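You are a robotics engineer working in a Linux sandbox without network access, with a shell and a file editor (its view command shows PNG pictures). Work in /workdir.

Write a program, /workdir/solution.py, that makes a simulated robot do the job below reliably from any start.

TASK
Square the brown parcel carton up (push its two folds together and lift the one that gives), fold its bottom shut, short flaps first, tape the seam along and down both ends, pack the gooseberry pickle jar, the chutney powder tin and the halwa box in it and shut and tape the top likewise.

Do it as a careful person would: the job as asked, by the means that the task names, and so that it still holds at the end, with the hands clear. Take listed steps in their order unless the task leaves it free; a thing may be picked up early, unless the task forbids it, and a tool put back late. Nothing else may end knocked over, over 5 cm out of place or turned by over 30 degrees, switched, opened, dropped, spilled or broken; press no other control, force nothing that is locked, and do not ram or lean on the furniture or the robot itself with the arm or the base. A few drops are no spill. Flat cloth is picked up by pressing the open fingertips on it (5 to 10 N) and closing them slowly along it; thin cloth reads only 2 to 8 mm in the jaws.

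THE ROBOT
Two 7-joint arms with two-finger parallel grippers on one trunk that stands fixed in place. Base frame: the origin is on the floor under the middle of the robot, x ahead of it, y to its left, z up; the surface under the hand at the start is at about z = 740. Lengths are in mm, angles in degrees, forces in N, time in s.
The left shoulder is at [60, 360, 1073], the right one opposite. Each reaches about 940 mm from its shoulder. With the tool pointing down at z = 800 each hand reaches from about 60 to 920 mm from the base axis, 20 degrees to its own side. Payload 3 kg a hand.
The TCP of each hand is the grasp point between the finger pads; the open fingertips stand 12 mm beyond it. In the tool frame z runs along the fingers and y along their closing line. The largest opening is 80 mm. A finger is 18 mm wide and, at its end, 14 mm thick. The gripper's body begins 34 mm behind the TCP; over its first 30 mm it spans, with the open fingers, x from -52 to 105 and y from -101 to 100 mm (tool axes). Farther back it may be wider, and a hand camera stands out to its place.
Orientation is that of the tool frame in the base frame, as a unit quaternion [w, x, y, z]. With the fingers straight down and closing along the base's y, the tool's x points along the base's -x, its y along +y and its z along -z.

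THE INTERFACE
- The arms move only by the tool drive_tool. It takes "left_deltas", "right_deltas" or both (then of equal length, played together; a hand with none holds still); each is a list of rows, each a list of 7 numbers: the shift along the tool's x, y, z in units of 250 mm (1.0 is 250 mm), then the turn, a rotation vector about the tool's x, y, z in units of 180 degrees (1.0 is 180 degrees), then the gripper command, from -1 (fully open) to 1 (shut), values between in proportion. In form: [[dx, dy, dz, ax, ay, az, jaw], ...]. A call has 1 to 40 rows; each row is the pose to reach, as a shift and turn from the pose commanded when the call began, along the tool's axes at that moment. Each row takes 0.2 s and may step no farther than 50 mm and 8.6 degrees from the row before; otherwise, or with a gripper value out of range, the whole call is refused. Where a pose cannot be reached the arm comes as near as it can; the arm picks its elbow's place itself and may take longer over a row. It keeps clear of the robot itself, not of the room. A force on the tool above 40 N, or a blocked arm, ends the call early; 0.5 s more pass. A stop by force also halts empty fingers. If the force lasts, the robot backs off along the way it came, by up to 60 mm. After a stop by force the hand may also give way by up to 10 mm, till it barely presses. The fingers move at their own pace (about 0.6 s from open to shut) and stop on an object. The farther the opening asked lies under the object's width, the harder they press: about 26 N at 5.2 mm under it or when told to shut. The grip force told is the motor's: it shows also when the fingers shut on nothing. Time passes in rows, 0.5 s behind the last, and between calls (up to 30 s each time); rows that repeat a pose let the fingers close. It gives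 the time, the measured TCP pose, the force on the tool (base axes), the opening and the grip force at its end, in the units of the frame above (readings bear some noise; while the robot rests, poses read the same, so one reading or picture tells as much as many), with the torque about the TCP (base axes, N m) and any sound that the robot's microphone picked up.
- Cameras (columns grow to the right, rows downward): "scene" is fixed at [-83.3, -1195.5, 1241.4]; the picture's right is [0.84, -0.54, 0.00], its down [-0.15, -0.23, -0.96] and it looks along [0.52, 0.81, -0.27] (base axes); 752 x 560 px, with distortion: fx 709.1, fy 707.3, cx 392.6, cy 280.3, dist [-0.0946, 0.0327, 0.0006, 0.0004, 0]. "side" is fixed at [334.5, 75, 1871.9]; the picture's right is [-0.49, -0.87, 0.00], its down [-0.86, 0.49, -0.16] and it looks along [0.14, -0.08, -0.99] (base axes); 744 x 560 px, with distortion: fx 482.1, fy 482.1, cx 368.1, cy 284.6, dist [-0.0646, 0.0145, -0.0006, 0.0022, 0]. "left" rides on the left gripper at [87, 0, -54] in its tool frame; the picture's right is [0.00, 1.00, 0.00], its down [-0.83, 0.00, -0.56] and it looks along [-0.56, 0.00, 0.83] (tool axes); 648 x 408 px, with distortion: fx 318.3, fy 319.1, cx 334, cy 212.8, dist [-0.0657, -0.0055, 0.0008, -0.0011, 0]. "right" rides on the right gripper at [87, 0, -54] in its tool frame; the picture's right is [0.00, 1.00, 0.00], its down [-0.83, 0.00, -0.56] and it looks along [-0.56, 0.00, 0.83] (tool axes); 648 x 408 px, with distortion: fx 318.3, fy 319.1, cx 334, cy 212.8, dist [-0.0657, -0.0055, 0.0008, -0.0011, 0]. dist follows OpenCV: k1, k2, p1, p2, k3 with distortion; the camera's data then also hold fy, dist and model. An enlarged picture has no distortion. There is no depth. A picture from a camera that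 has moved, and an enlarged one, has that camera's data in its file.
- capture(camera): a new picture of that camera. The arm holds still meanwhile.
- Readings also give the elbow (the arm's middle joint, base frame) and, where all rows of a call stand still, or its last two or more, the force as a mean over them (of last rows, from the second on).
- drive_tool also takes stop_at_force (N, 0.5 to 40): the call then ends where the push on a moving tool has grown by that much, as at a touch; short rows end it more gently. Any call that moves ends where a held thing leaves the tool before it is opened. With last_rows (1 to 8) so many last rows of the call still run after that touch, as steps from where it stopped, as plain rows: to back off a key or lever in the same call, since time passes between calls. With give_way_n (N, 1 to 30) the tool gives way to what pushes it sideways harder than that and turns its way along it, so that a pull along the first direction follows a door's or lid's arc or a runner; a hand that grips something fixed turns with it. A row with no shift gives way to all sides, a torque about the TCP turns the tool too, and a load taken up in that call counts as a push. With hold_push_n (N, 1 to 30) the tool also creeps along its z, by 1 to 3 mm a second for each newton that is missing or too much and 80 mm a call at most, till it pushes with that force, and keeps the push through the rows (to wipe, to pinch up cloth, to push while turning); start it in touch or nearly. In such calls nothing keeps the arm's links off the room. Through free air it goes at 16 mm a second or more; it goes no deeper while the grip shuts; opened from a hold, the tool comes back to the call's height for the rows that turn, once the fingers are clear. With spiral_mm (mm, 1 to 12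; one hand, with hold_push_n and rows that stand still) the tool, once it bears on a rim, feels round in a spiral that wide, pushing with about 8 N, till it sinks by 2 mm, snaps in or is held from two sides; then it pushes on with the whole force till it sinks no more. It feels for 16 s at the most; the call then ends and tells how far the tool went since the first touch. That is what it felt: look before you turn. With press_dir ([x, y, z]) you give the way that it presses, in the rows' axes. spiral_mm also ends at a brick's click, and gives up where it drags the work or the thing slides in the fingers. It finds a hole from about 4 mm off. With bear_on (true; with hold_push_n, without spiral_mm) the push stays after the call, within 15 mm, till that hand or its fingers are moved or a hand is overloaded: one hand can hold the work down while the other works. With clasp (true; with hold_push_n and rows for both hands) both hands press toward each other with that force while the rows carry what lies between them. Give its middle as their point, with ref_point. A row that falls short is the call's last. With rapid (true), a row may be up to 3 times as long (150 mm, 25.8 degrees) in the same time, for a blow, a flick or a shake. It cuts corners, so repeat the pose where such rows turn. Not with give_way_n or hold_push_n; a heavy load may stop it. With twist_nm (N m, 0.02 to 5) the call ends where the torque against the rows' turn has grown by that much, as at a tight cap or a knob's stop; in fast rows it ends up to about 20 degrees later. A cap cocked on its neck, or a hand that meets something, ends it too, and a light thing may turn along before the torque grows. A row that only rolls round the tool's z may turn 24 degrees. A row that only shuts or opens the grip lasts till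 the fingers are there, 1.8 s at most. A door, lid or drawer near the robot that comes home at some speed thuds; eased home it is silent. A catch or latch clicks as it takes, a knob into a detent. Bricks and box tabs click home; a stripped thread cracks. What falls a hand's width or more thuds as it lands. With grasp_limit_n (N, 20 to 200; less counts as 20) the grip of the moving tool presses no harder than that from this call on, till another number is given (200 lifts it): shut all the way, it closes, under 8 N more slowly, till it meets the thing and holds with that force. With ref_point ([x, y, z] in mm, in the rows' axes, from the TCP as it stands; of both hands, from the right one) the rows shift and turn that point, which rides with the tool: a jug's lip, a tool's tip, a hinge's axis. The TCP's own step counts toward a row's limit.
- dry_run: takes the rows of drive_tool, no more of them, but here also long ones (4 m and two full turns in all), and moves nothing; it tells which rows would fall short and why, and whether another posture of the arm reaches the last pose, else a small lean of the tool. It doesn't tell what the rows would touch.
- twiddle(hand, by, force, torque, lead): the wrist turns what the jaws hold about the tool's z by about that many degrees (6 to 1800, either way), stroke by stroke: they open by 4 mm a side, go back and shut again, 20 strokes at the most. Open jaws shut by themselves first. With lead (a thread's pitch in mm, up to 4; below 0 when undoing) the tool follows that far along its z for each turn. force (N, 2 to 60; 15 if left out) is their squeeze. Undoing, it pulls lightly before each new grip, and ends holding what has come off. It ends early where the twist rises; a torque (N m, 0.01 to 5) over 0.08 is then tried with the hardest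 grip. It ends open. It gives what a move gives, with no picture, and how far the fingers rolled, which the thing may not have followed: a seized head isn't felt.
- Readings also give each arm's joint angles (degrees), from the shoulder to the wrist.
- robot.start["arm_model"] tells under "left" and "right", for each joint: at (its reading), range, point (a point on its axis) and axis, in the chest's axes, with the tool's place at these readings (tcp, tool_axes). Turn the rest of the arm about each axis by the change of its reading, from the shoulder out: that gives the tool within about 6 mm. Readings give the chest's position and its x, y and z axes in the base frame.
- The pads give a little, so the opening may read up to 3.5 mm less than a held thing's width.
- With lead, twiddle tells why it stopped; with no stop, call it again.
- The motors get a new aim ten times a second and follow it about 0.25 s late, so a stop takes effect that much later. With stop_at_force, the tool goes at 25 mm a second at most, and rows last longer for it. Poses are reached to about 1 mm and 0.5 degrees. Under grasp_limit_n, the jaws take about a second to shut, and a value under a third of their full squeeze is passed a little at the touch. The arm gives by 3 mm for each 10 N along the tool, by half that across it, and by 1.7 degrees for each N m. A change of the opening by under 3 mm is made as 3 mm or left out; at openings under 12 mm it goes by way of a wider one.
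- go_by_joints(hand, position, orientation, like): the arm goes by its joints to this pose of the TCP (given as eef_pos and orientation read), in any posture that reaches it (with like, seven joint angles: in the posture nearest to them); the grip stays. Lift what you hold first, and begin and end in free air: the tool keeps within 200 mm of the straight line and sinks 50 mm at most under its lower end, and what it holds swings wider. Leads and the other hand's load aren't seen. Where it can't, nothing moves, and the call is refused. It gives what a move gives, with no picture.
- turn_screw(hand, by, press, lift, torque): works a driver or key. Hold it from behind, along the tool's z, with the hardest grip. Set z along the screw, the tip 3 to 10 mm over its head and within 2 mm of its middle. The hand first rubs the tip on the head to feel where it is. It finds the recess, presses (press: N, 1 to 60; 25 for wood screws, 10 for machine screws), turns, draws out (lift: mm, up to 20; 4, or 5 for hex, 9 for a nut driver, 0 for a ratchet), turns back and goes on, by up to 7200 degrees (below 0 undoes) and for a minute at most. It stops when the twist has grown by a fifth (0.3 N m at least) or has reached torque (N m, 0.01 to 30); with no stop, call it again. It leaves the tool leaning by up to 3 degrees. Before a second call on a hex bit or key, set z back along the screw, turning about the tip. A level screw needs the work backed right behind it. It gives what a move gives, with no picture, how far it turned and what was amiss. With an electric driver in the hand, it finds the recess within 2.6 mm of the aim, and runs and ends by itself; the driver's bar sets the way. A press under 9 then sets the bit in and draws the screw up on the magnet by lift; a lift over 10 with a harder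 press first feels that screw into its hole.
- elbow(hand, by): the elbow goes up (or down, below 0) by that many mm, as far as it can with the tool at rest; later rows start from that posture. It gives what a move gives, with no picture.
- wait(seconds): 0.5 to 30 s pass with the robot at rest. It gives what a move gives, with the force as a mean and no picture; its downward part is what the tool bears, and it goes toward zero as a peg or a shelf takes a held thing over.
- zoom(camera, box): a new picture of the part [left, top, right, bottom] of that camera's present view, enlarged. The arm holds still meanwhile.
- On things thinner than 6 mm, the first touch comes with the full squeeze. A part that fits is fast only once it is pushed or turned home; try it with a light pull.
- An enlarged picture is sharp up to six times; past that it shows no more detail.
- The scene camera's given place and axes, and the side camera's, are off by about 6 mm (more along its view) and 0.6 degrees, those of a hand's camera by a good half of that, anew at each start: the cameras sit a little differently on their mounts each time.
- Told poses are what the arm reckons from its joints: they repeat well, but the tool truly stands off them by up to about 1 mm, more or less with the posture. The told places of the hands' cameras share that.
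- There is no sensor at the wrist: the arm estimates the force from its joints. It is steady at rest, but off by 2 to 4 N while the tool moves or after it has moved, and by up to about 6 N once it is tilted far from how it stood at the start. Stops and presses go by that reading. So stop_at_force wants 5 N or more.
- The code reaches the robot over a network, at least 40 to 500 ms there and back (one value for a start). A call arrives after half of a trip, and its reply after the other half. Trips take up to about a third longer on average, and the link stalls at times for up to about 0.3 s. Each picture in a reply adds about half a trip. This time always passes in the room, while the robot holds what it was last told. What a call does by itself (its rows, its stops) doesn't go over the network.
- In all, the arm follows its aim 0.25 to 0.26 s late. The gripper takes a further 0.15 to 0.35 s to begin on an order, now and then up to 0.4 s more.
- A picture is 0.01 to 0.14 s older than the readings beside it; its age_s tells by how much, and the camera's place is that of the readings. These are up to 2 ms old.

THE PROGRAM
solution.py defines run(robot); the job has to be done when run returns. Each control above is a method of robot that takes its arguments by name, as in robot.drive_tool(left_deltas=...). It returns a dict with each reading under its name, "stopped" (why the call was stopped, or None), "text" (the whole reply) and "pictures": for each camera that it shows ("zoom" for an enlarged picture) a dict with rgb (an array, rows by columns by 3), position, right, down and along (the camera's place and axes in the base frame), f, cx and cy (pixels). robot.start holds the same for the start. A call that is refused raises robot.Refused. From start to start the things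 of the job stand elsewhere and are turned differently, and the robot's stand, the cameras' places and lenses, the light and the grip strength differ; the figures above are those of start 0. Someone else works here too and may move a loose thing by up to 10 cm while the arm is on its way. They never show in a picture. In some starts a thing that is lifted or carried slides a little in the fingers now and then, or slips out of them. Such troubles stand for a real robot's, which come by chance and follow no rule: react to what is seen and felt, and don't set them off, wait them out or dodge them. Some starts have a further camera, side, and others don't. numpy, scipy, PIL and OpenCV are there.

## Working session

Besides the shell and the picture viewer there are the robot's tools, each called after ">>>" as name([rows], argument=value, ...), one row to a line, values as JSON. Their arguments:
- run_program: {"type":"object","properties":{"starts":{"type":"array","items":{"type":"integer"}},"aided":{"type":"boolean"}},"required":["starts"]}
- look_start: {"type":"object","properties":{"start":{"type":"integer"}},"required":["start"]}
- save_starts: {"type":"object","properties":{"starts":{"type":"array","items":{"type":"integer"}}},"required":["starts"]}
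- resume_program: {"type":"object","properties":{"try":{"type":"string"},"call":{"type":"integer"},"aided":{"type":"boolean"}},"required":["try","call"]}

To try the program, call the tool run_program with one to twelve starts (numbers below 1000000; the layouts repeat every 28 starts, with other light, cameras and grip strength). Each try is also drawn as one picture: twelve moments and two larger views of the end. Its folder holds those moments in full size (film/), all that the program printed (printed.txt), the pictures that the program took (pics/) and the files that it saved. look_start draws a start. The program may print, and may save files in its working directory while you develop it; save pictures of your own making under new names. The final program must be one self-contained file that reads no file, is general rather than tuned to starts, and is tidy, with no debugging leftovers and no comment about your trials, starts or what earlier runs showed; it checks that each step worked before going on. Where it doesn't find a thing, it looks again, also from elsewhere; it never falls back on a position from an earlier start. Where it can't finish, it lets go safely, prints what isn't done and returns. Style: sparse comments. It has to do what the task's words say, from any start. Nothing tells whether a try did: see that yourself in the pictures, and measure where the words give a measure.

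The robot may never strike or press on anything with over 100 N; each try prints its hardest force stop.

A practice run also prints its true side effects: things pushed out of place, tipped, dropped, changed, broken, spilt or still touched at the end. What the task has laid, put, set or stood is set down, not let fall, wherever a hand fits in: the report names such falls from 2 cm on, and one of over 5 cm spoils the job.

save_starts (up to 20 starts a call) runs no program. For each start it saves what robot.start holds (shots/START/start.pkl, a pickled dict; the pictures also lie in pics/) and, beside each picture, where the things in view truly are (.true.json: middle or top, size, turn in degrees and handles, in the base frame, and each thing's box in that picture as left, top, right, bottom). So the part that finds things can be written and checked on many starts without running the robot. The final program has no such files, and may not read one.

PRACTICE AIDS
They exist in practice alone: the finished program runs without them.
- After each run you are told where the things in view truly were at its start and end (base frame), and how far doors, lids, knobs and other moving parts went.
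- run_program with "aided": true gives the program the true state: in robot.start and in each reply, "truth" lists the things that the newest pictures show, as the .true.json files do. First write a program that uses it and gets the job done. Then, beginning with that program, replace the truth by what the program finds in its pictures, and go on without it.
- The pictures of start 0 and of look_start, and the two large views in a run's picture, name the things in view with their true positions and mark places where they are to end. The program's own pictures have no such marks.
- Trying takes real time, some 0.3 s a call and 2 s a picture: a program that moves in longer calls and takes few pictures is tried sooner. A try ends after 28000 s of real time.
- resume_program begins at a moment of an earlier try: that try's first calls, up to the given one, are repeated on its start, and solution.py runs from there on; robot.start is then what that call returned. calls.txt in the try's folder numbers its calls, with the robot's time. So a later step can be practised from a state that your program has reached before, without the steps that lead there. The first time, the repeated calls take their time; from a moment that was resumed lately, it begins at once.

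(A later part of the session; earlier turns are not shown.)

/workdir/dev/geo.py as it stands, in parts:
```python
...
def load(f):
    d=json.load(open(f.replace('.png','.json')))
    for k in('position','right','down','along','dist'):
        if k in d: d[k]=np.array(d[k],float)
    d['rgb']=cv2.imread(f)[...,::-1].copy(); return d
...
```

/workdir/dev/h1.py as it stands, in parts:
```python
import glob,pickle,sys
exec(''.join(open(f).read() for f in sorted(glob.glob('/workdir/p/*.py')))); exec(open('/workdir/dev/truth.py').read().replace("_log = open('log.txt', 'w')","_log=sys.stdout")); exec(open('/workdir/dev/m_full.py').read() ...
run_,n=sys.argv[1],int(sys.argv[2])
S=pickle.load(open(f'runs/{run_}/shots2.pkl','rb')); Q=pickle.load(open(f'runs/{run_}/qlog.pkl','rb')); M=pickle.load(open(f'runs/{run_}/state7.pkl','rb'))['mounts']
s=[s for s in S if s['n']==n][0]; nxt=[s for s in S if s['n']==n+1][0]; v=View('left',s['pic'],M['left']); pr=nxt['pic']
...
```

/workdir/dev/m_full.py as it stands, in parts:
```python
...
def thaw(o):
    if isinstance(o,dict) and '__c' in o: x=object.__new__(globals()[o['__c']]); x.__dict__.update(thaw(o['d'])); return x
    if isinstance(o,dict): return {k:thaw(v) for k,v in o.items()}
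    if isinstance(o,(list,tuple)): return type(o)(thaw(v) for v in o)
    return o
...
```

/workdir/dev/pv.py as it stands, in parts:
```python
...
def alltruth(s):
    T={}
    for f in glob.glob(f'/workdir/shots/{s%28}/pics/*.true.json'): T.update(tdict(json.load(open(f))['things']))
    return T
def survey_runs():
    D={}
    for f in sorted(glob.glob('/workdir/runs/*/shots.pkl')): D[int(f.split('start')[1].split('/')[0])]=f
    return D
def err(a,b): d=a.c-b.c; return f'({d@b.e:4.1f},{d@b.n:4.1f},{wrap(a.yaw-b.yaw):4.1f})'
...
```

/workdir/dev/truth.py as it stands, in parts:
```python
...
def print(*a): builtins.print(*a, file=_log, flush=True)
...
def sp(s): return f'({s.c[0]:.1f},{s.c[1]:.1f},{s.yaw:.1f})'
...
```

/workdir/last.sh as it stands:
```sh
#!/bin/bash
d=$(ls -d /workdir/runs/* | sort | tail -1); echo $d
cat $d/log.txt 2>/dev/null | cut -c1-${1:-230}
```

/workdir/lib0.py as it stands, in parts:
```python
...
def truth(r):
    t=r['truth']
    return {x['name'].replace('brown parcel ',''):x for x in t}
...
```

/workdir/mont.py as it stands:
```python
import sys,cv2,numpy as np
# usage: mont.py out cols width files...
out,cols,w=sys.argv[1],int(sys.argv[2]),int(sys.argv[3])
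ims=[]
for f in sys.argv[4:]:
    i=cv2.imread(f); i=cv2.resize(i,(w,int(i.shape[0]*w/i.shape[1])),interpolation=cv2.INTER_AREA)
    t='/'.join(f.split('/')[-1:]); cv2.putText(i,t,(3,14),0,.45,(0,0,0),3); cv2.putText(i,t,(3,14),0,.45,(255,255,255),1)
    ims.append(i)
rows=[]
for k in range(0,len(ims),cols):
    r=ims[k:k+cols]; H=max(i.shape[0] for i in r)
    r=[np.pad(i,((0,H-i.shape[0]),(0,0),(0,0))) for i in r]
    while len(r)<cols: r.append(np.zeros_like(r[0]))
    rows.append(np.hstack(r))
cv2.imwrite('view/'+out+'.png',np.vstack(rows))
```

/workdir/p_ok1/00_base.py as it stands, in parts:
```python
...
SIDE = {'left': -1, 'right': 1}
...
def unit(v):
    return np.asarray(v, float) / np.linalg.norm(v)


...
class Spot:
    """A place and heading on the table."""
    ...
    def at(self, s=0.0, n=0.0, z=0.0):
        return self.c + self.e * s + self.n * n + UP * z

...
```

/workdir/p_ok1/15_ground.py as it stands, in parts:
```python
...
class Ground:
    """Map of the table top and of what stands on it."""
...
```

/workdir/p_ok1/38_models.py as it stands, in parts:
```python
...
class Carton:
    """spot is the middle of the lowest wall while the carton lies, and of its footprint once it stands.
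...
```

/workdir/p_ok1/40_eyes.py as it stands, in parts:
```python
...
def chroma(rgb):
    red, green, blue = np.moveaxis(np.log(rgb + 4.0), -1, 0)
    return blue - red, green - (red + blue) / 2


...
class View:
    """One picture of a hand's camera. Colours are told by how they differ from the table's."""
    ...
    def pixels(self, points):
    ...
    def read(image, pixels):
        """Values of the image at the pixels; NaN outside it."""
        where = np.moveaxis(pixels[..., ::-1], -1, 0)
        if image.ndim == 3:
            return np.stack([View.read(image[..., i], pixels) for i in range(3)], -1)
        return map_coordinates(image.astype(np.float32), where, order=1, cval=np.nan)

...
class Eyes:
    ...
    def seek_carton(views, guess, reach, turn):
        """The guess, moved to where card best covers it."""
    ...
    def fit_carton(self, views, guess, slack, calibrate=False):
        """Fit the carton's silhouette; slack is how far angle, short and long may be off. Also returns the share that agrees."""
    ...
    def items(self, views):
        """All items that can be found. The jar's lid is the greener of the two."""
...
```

```bash
cd /workdir; ./last.sh 200 | grep -v go_by
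```

```text
/workdir/runs/085_start21
== 14 fold the short top flaps #194 t0 real0
   #195 dry right hand would fall short: row 2, 3, 4, 5, 6, 7, 8, 9, 10, 11, 12, 13, 14 (row 2: the arm would meet the robot's body; short by 7.0 mm and 0.0 degrees; another posture of the arm reaches
crease [np.float64(3.7), np.float64(2.8)] [array([ 1.8, -0.2,  8.3]), array([0.9, 1.8, 9. ])]
crease [np.float64(3.4), np.float64(2.3)] [array([ 0.3, -1.2,  8.8]), array([-0.7,  4.5,  9.3])]
   #205 t479 drive  6 L[0.4 1.2 5.2] 0 R[-1.3  1.5  3.6] 0  stopped in row 6 (right hand): the force on the tool changed by as much as was asked; the 
crease [np.float64(9.8), np.float64(10.4)] [array([0.4, 1.2, 5.2]), array([-1.3,  1.5,  3.6])]
   #207 t482 drive  6 L[-0.5  0.9  7. ] 0 R[-0.2  0.8  2.5] 0  stopped in row 6 (right hand): the force on the tool changed by as much as was asked; the 
crease [np.float64(8.9), np.float64(10.0)] [array([-0.5,  0.9,  7. ]), array([-0.2,  0.8,  2.5])]
   #209 t486 drive  6 L[0.2 2.3 7.2] 0 R[-0.5  0.5  2.3] 0  stopped in row 6 (right hand): the force on the tool changed by as much as was asked; the 
crease [np.float64(10.3), np.float64(9.5)] [array([0.2, 2.3, 7.2]), array([-0.5,  0.5,  2.3])]
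   #211 t489 drive  6 L[-0.6  3.4  5.4] 0 R[1.2 0.6 5.2] 0  stopped in row 6 (right hand): the force on the tool changed by as much as was asked; the 
crease [np.float64(8.5), np.float64(9.8)] [array([-0.6,  3.4,  5.4]), array([1.2, 0.6, 5.2])]
   #213 t493 drive  6 L[0.8 3.8 7.2] 0 R[-0.8  0.4  5.9] 0  stopped in row 6 (right hand): the force on the tool changed by as much as was asked; the 
crease [np.float64(8.5), np.float64(10.0)] [array([0.8, 3.8, 7.2]), array([-0.8,  0.4,  5.9])]
   #215 t496 drive  6 L[1.2 0.3 7.5] 0 R[-0.9  0.4  1.8] 0  stopped in row 6 (right hand): the force on the tool changed by as much as was asked; the 
crease [np.float64(9.7), np.float64(9.4)] [array([1.2, 0.3, 7.5]), array([-0.9,  0.4,  1.8])]
   #218 dry right hand would fall short: row 1, 2 (row 1: joint 4, 7 at its end (1 is at the shoulder); short by 181.0 mm and 114.0 degrees; another posture of the arm reaches the last pose)
  #224 fit (454.1,-109.2,246.3) th92 up s57 l-57 q0.92 from(-0.3,0.3,0.2) err(-0.6,0.5,-0.1) true th87 up bt=-55 ft=-55 lt=56 rt=56
== 15 fold the long top flaps #224 t510 real64
  #234 fit (454.3,-109.5,246.5) th92 up s85 l44 q0.96 from(-0.1,-0.3,-0.1) err(-0.2,0.2,-0.1) true th87 up bt=39 ft=44 lt=88 rt=88
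== 16 tape the top #234 t542 real109
gun 0.9093581438064575 0.8983050847457628
  #238 gun (526.0,-479.7,8.1) (0.8,-1.8,-0.9)
hold [ 19.3 177.5   0.4] 223 370
  #245 show (19.3,174.5,0.4) R(128,-73,89) FR[-1.   0.5 -6.2] FL[-2.3  0.6  2.6] T0.15 w22.0 hold(18.7,174.0,-0.4) y[17.4  0.3] (0.3,-0.3,0.1) bt=39 ft=44 
  #250 ('near', 43) (19.1,175.5,0.4) R(-127,6,-43) FR[-2.  -1.  -6.1] FL[ 0.5 -0.7 10.5] T-0.05 w22.0 hold(17.9,174.7,-0.2) y[17.3 -0.2] (0.6,-0.1,0.0) bt=90 ft=90 rip
  #253 ('near', 26) (18.9,176.5,0.4) R(-126,4,-27) FR[-0.5  0.2 -5.8] FL[ 1.1 -1.  10.4] T0.07 w22.0 hold(18.6,175.9,0.0) y[17.2 -0.3] (0.7,-0.1,-0.0) bt=90 ft=90 rip
  #256 ('near', 9) (18.7,177.5,0.4) R(-127,5,-9) FR[-0.7 -0.2 -6.4] FL[ 0.9 -1.3 11.7] T0.14 w22.0 hold(18.1,177.0,0.1) y[16.9  0.2] (0.7,0.1,-0.1) bt=90 ft=90 rip
  #259 begin (18.7,176.0,0.4) R(-73,4,10) FR[-2.7 -0.1  2.9] FL[1.1 1.  9.8] T0.11 w22.0 hold(17.8,176.3,-0.1) y[17.7 -0.1] (0.7,0.0,-0.2) bt=90 ft=90 rip, rip
  #262 along (18.7,176.2,0.4) R(92,1,10) FR[-3.4 -0.7  6.3] FL[ 0.1  0.2 -0.2] T0.59 w22.0 hold(18.5,176.2,0.3) y[17.2 -0.4] (0.7,0.0,-0.2) bt=90 ft=90 rip, rip, rip, rip, rip
  #265 ('far', 9) (18.7,177.3,0.4) R(115,2,-13) FR[ 2.   0.3 -5.7] FL[ 0.3 -3.9 16.8] T-0.06 w22.0 hold(18.2,176.8,0.4) y[17.2  0.1] (0.7,0.1,-0.1) bt=90 ft=90 
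  #267 ('far', 9) (18.7,177.0,0.4) R(113,2,-10) FR[ 4.8 -0.2 -5.4] FL[-0.1 -3.8 16.9] T-0.34 w22.0 hold(18.1,177.5,0.2) y[16.9  0.6] (0.7,0.1,-0.1) bt=90 ft=90 rip
  #269 ('far', 26) (18.7,176.3,0.4) R(114,3,-26) FR[ 6.4  0.5 -2.5] FL[-0.3 -3.8 16.9] T-0.28 w22.0 hold(17.8,176.7,0.5) y[16.8  1.8] (0.6,0.2,-0.2) bt=90 ft=90 rip
  #271 ('far', 43) (18.7,175.8,0.4) R(113,2,-43) FR[ 4.6  0.4 -3.1] FL[-0.3 -3.8 16.9] T-0.45 w22.4 hold(17.9,176.6,-0.0) y[16.9  1.7] (0.6,0.2,-0.2) bt=90 ft=90 rip
  #273 ('cut', True) (18.7,175.8,0.4) R(247,-0,-35) FR[ 0.   0.  -6.3] FL[ 0.3 -2.8 15.9] T0.06 w22.0 hold(18.2,176.3,-0.2) y[16.9  0.9] (0.6,0.2,-0.2) bt=90 ft=90 snap
set()
  #283 fit (454.9,-109.4,246.3) th92 up s90 l87 q0.95 from(0.3,-0.5,0.2) err(-1.0,0.0,0.1) true th87 up bt=90 ft=90 lt=90 rt=90
== end #283 t639 real265
```

```bash
cd /workdir; cp -r p p_ok1; python3 mont.py a 2 640 $(ls runs/085_start21/pics/*.png | tail -2) runs/085_start21/film/11*.png; cat runs/085_start21/printed.txt | tail -5
```

```text
(no output)
```

View /workdir/view/a.png

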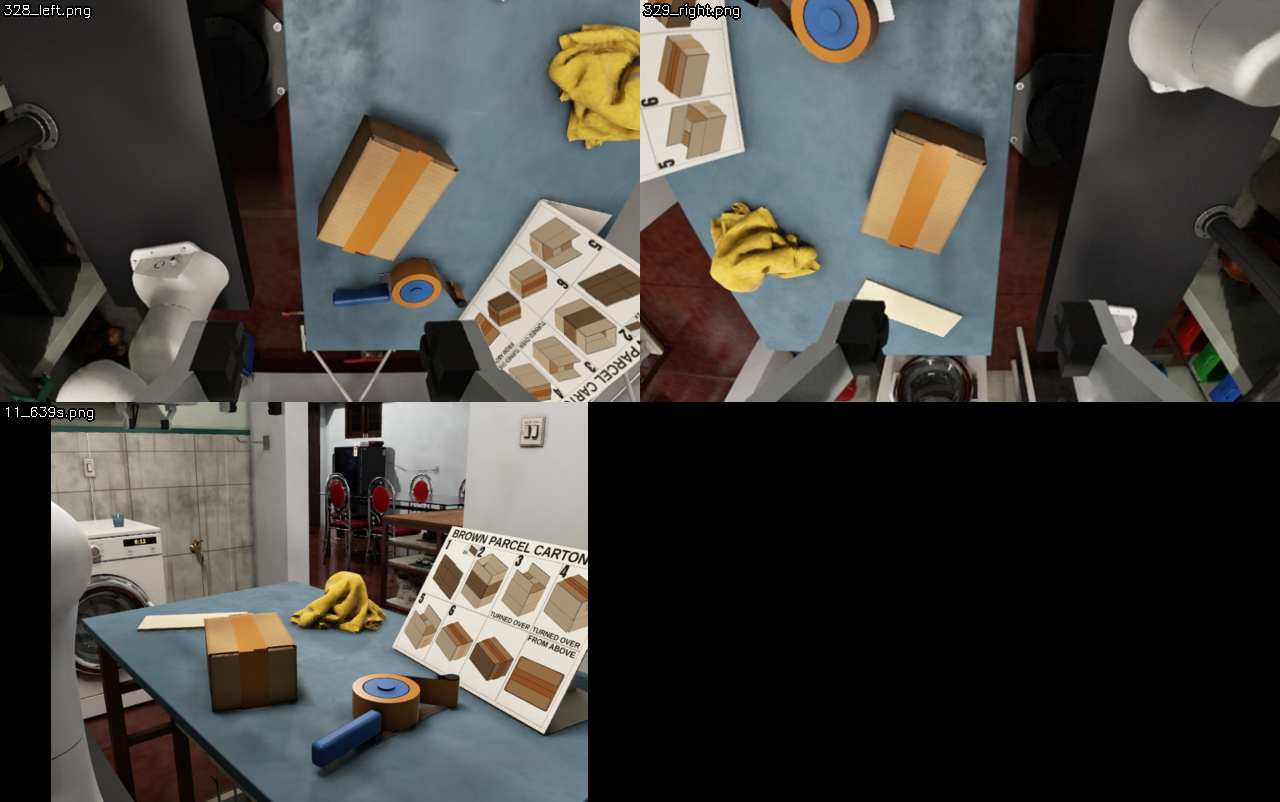

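```bash
cd /workdir; cat dev/v1.py dev/v2.py dev/truth.py; cat dev/edges.json | python3 -c "
import json,sys
E=json.load(sys.stdin)
for k,e in E.items(): print(k,round(e['edge']),round(e['right']),[round(x) for x in e['gun']],end=' | ')"
```

```text
exec(open('/workdir/dev/pv.py').read())
def one(a):
    n,f=a; sh=pickle.load(open(f,'rb')); T=alltruth(n)
    for x in sh: T.update(x['truth'])
    tc=true_carton(T,Carton(ORIGIN)); E=Eyes(None,Ground()); t=time.time()
    W={tag:[View(x['hand'],x['pic'],np.zeros(6)) for x in sh if x['tag']==tag] for tag in('survey','near','perch')}
    g=E.seek_carton(W['survey'],Carton(Spot(550,-120,280)),260,80); o=f'{n:2d} seek{err(g.spot,tc.spot)}'
    al=sum(W.values(),[]); c,q=E.fit_carton(al,g,(.3,.1,.1),True); o+=f' cal{err(c.spot,tc.spot)}{q:.2f}'
    gun=E.gun(al,Spot(580,-480,0),200,range(-40,61,8)); x=T.get('blue tape gun'); o+=' gun '+('None' if not gun else err(gun,Spot(*x['centre'][:2],x['yaw'])) if x else sp(gun))
    items={}
    for name in KINDS:
        it=E.item(al,name,Spot(600,160,0),280,[i.spot for i in items.values()]); items[name]=it
        x=min((T[k] for k in KINDS),key=lambda x:np.linalg.norm(V(*x['centre'][:2])-it.spot.c[:2])) if it else None
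        o+=' None' if not it else f" {x['name'][:4]}{err(it.spot,Spot(*x['centre'][:2],x['yaw'] if 'halw' in name else 0))}{it.top:.0f}"
    E.map_table(al,c,gun,items)
    return o+f' t{time.time()-t:.0f}',ground_image(E.ground,[(rectangle(c.spot,(-100,240),(-121,121)),(0,255,0))])
if __name__=='__main__':
    with Pool(2) as p: R=p.map(one,sorted(survey_runs().items()))
    for o,_ in R: print(o)
    cv2.imwrite('view/a.png',np.hstack([i for _,i in R]))
exec(open('/workdir/dev/pv.py').read())
print0=print; print=lambda *a:None
out={}
for n in range(28):
    st=pickle.load(open(f'shots/{n}/start.pkl','rb')); T=alltruth(n)
    W=[View(k,p,np.zeros(6)) for k,p in st['pictures'].items() if k in('scene','side','right','left')]
    g=Ground(); P=g.points()
    free=opened(np.any([v.share('table',P)>.9 for v in W if v.hand in('scene',)],0),5)
    k,lab,stt,_=cv2.connectedComponentsWithStats(free.astype(np.uint8)); free=lab==1+np.argmax(stt[1:,4])
    pts=P[free]; edge=np.percentile(pts[pts[:,1]<-350][:,0],.5); right=np.percentile(pts[:,1],.3)
    x=T.get('blue tape gun'); gun=Eyes.gun([v for v in W if v.hand!='left'],Spot(580,-480,0),200,range(-32,49,8))
    lf=[T[k]['centre'] for k in T if 'leaflet' in k]
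    print0(n,[v.hand[:2] for v in W],f'edge {edge:.0f} right {right:.0f}',lf,x and (x['centre'][:2],x['yaw']),gun and sp(gun))
    out[n]=dict(edge=edge,right=right,gun=[*x['centre'][:2],x['yaw']] if x else gun and [*gun.c[:2],gun.yaw])
json.dump(out,open('dev/edges.json','w'))


# ---- dev: truth-backed eyes
import pickle, builtins, os, sys, time, traceback
np.set_printoptions(precision=1, suppress=True, linewidth=200)
_log = open('log.txt', 'w')
def print(*a): builtins.print(*a, file=_log, flush=True)
def tdict(t): return {x['name'].replace('brown parcel ', ''): x for x in t}
def cfit(T, th=None):
    w=[x['now'] if 'back' not in n else 180-x['now'] for n,x in T.items() if 'wall' in n]
    th=w[0] if w else (th or 90); d=140*V(cosd(th),0,sind(th)); n=V(-sind(th),0,cosd(th)); A,B=V(-100,0,0),V(100,0,0)
    M={'left wall':A+d,'right wall':B,'back wall':B+d}; P,Q=[],[]
    for e,g in(('bottom',-1),('top',1)):
        M.update({f'front {e} flap':V(0,51*g,-1.3),f'back {e} flap':d+V(0,51*g,1.9),f'left {e} flap':A+d/2+1.7*n+V(0,47*g,0),f'right {e} flap':B+d/2-1.7*n+V(0,47*g,0)})
    for k,v in M.items():
        if 'carton '+k in T:
            x=T['carton '+k]; P.append(v); Q.append(x['pivot'])
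            if 'wall' in k: P.append(v+V(0,-100,0)); Q.append(V(*x['pivot'])+100*V(*x['axis']))
    if 'carton' in T: P.append(V(0,0,-1.3)); Q.append(T['carton']['centre'])
    P,Q=np.array(P,float),np.array(Q,float)
    R=Rotation.align_vectors(Q-Q.mean(0),P-P.mean(0))[0].as_matrix()
    return Q.mean(0)-R@P.mean(0),R,th
def flaps(T): return ' '.join(f"{''.join(w[0] for w in n.split()[1:3])}={x['now']:.0f}" for n,x in sorted(T.items()) if 'now' in x and 'wall' not in n)
def true_carton(T, guess):
    o,R,th=cfit(T,guess.angle); yaw=azimuth(R[:,0])%360; standing=abs(R[2,1])>.7
    mid=o+R@V(70*cosd(th),0,70*sind(th))
    c=mid if standing or R[2,2]<0 else o
    end='top' if guess.shut else 'bottom'
    f=lambda names,d:float(np.mean([T[f'carton {n} {end} flap']['now'] for n in names if f'carton {n} {end} flap' in T] or [d]))
    return dataclasses.replace(guess,spot=Spot(c[0],c[1],yaw),angle=th,standing=standing,short=f(('left','right'),guess.short),long=f(('front','back'),guess.long))
def sp(s): return f'({s.c[0]:.1f},{s.c[1]:.1f},{s.yaw:.1f})'
def cs(c): return f'{sp(c.spot)} th{c.angle:.0f} {"up" if c.standing else "ly"} s{c.short:.0f} l{c.long:.0f}'
def true_ground(ground,T,edge):
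    P=ground.points(); ground.table=ground.distance((P[...,0]>edge)&(P[...,1]>-770)&(P[...,1]<520))
    g=T['blue tape gun']; gun=Spot(*g['centre'][:2],g['yaw']); ground.mark('gun',58,gun_outlines(gun))
    b=T['food board']; ground.mark('board',8,[rectangle(Spot(*b['centre'][:2],b['yaw']),(-55,55),(-135,135))])
    far=P[...,0]>edge+np.where(P[...,1]<-200,385,420)
    ground.things['far']=130,ground.distance(far); ground.things['high']=270,ground.distance(far&(P[...,1]<-200))+80
    items={}
    for n in ITEMS:
        x=T[n]; s=Spot(*x['centre'][:2],x['yaw']); items[n]=Item(s,x['foot_top_z'][1]-740,x['size'][1])
        ground.mark(n,items[n].top,[rectangle(s,(-40,40),(-20,20)) if 'box' in n else circle(s.c,27.5)])
    return gun,items
0 288 -704 [518, -354, 17] | 1 250 -885 [460, -538, 10] | 2 392 -808 [597, -544, 13] | 3 356 -880 [568, -503, 22] | 4 388 -680 [594, -433, 13] | 5 388 -724 [581, -390, 9] | 6 292 -824 [494, -535, 19] | 7 400 -744 [619, -463, -13] | 8 408 -736 [620, -380, 10] | 9 392 -776 [593, -505, 10] | 10 396 -784 [617, -482, 24] | 11 396 -690 [599, -422, 1] | 12 305 -870 [513, -588, 9] | 13 444 -804 [655, -458, 7] | 14 360 -870 [570, -580, 10] | 15 396 -724 [620, -440, 6] | 16 340 -840 [567, -530, 35] | 17 404 -820 [613, -553, 4] | 18 356 -760 [563, -485, 6] | 19 508 -664 [720, -380, 10] | 20 448 -784 [666, -485, 27] | 21 312 -648 [520, -380, 9] | 22 344 -780 [550, -429, 11] | 23 356 -820 [570, -530, 10] | 24 448 -792 [690, -500, 10] | 25 440 -860 [641, -523, 6] | 26 484 -824 [713, -533, 9] | 27 356 -748 [554, -439, 9] | 
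```

```bash
cd /workdir; cat dev/pv.py | head -30; cat > dev/v3.py <<'E'
exec(open('/workdir/dev/pv.py').read())
print=lambda *a:L.append(a)
def one(a):
    global L; L=[]
    n,f=a; sh=pickle.load(open(f,'rb')); T=alltruth(n)
    for x in sh: T.update(x['truth'])
    E=Eyes(None,Ground()); al=[View(x['hand'],x['pic'],np.zeros(6)) for x in sh if x['tag'] in('survey','near','perch')]
    g=E.seek_carton(al[:2],Carton(Spot(550,-120,280)),260,80); c,q=E.fit_carton(al,g,(.3,.1,.1),True)
    gun=E.gun(al,Spot(580,-480,0),240,range(-48,73,8)); x=T.get('blue tape gun')
    return f'{n} {L[0][1]:.2f} {L[0][2]:.2f} '+('None' if not gun else err(gun,Spot(*x['centre'][:2],x['yaw'])) if x else sp(gun))
if __name__=='__main__':
    with Pool(2) as p: builtins.print(' | '.join(p.map(one,sorted(survey_runs().items()))))
E
OMP_NUM_THREADS=1 python3 dev/v3.py
```

```text
import glob,pickle,json,sys
exec(''.join(open(f).read() for f in sorted(glob.glob('/workdir/p/*.py')))); exec(open('/workdir/dev/truth.py').read().replace("_log = open('log.txt', 'w')","_log=sys.stdout"))
from multiprocessing import Pool
def alltruth(s):
    T={}
    for f in glob.glob(f'/workdir/shots/{s%28}/pics/*.true.json'): T.update(tdict(json.load(open(f))['things']))
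    return T
def survey_runs():
    D={}
    for f in sorted(glob.glob('/workdir/runs/*/shots.pkl')): D[int(f.split('start')[1].split('/')[0])]=f
    return D
def err(a,b): d=a.c-b.c; return f'({d@b.e:4.1f},{d@b.n:4.1f},{wrap(a.yaw-b.yaw):4.1f})'
def draw(view,carton=None,rims=(),k=1):
    im=cv2.resize(view.rgb.astype(np.uint8)[...,::-1],None,fx=k,fy=k,interpolation=cv2.INTER_CUBIC).copy()
    P=lambda p:np.rint(((view.pixels(p)+.5)*k-.5)*16).astype(np.int32)
    if carton:
        for m,a,h in zip(*carton.panels()): cv2.polylines(im,[P(np.array([m+a[0]*h[0]*i+a[1]*h[1]*j for i,j in((-1,-1),(1,-1),(1,1),(-1,1))]))],True,(0,255,0),1,cv2.LINE_AA,4)
        for p in view.card_edge(): im[min(im.shape[0]-1,int((p[1]+.5)*k)),min(im.shape[1]-1,int((p[0]+.5)*k))]=(255,0,255)
    for rim,s,z in rims:
        for p in P(rim[:,:3]@rot(UP,s.yaw).T+s.c+UP*z): cv2.circle(im,tuple(p.tolist()),12,(0,255,0),-1,cv2.LINE_AA,4)
    return im
def ground_image(ground,extra=()):
    im=np.zeros(ground.SHAPE+(3,),np.uint8); im[ground.table<0]=(150,110,70)
    for k,(top,f) in sorted(ground.things.items(),key=lambda kv:kv[1][0]): im[f<0]={'low':(200,200,200),'tall':(0,200,200),'high':(0,0,220),'gun':(255,0,0)}.get(k,(0,140,255))
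    for o,c in extra: cv2.polylines(im,[np.rint((o[:,:2]-ground.CORNER)[:,::-1]/4).astype(np.int32)],True,c)
    return im[::-1,::-1].copy()
6 0.55 0.80 None | 9 0.55 0.94 None | 11 0.64 0.84 ( 0.1, 1.1,-0.7) | 17 0.69 0.92 (610.0,-552.2,3.5)
```

```bash
cd /workdir; cat > dev/tp.py <<'E'
import glob,pickle,sys
exec(''.join(open(f).read() for f in sorted(glob.glob('/workdir/p/*.py')))); exec(open('/workdir/dev/truth.py').read().replace("_log = open('log.txt', 'w')","_log=sys.stdout")); exec(open('/workdir/dev/m_full.py').read())
np.set_printoptions(precision=2)
ims=[]
for run_ in sys.argv[1:]:
    S=pickle.load(open(f'runs/{run_}/shots2.pkl','rb')); g,c,q,k,M=thaw(S[-1]['fits'][-1]); W=[View(s['hand'],s['pic'],M[s['hand']]) for s in S[-2:]]
    box,top=c.spot,c.hinge+6
    for v in W:
        cool=chroma(cv2.GaussianBlur(v.rgb,(0,0),.6))[0]
        def d(p): x=v.read(cool,v.pixels(np.array([p+box.n*n for n in(-14,-8,8,14,-50,-40,40,50)]))); return x[4:].mean()-x[:4].mean()
        print(run_,v.hand,'top',np.array([d(box.at(s,0,top)) for s in np.linspace(-93,93,12)]))
        side=SIDE[v.hand]; print('   wall',np.array([d(box.at(side*103.5,0,top-z)) for z in (9,17,26,34,43,52,60,70)]),'cos',unit(v.origin-box.at(side*103,0,top))@box.e*side)
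        p=v.pixels(box.at(side*103.5,0,top-20)).astype(int); ims.append(cv2.resize(v.rgb[p[1]-35:p[1]+35,p[0]-50:p[0]+50,::-1].astype(np.uint8),None,fx=3,fy=3))
cv2.imwrite('view/a.png',np.hstack(ims))
E
python3 dev/tp.py 083_start21 085_start21
```

```text
083_start21 left top [0.78 0.81 0.81 0.83 0.83 0.83 0.83 0.83 0.83 0.82 0.81 0.85]
   wall [0.26 0.16 0.04 0.07 0.12 0.16 0.14 0.05] cos 0.27972154151514494
083_start21 right top [0.91 0.78 0.79 0.78 0.76 0.74 0.72 0.72 0.64 0.55 0.44 0.32]
   wall [ 0.59  0.51  0.51  0.49  0.43  0.43  0.27 -0.01] cos 0.44924154698603835
085_start21 left top [0.73 0.75 0.75 0.77 0.78 0.8  0.83 0.82 0.82 0.83 0.83 0.88]
   wall [0.31 0.23 0.13 0.1  0.1  0.11 0.12 0.15] cos 0.2475606975960354
085_start21 right top [0.92 0.83 0.8  0.79 0.77 0.76 0.73 0.65 0.56 0.48 0.35 0.22]
   wall [0.22 0.26 0.2  0.16 0.17 0.23 0.2  0.15] cos 0.3922707927037969
```

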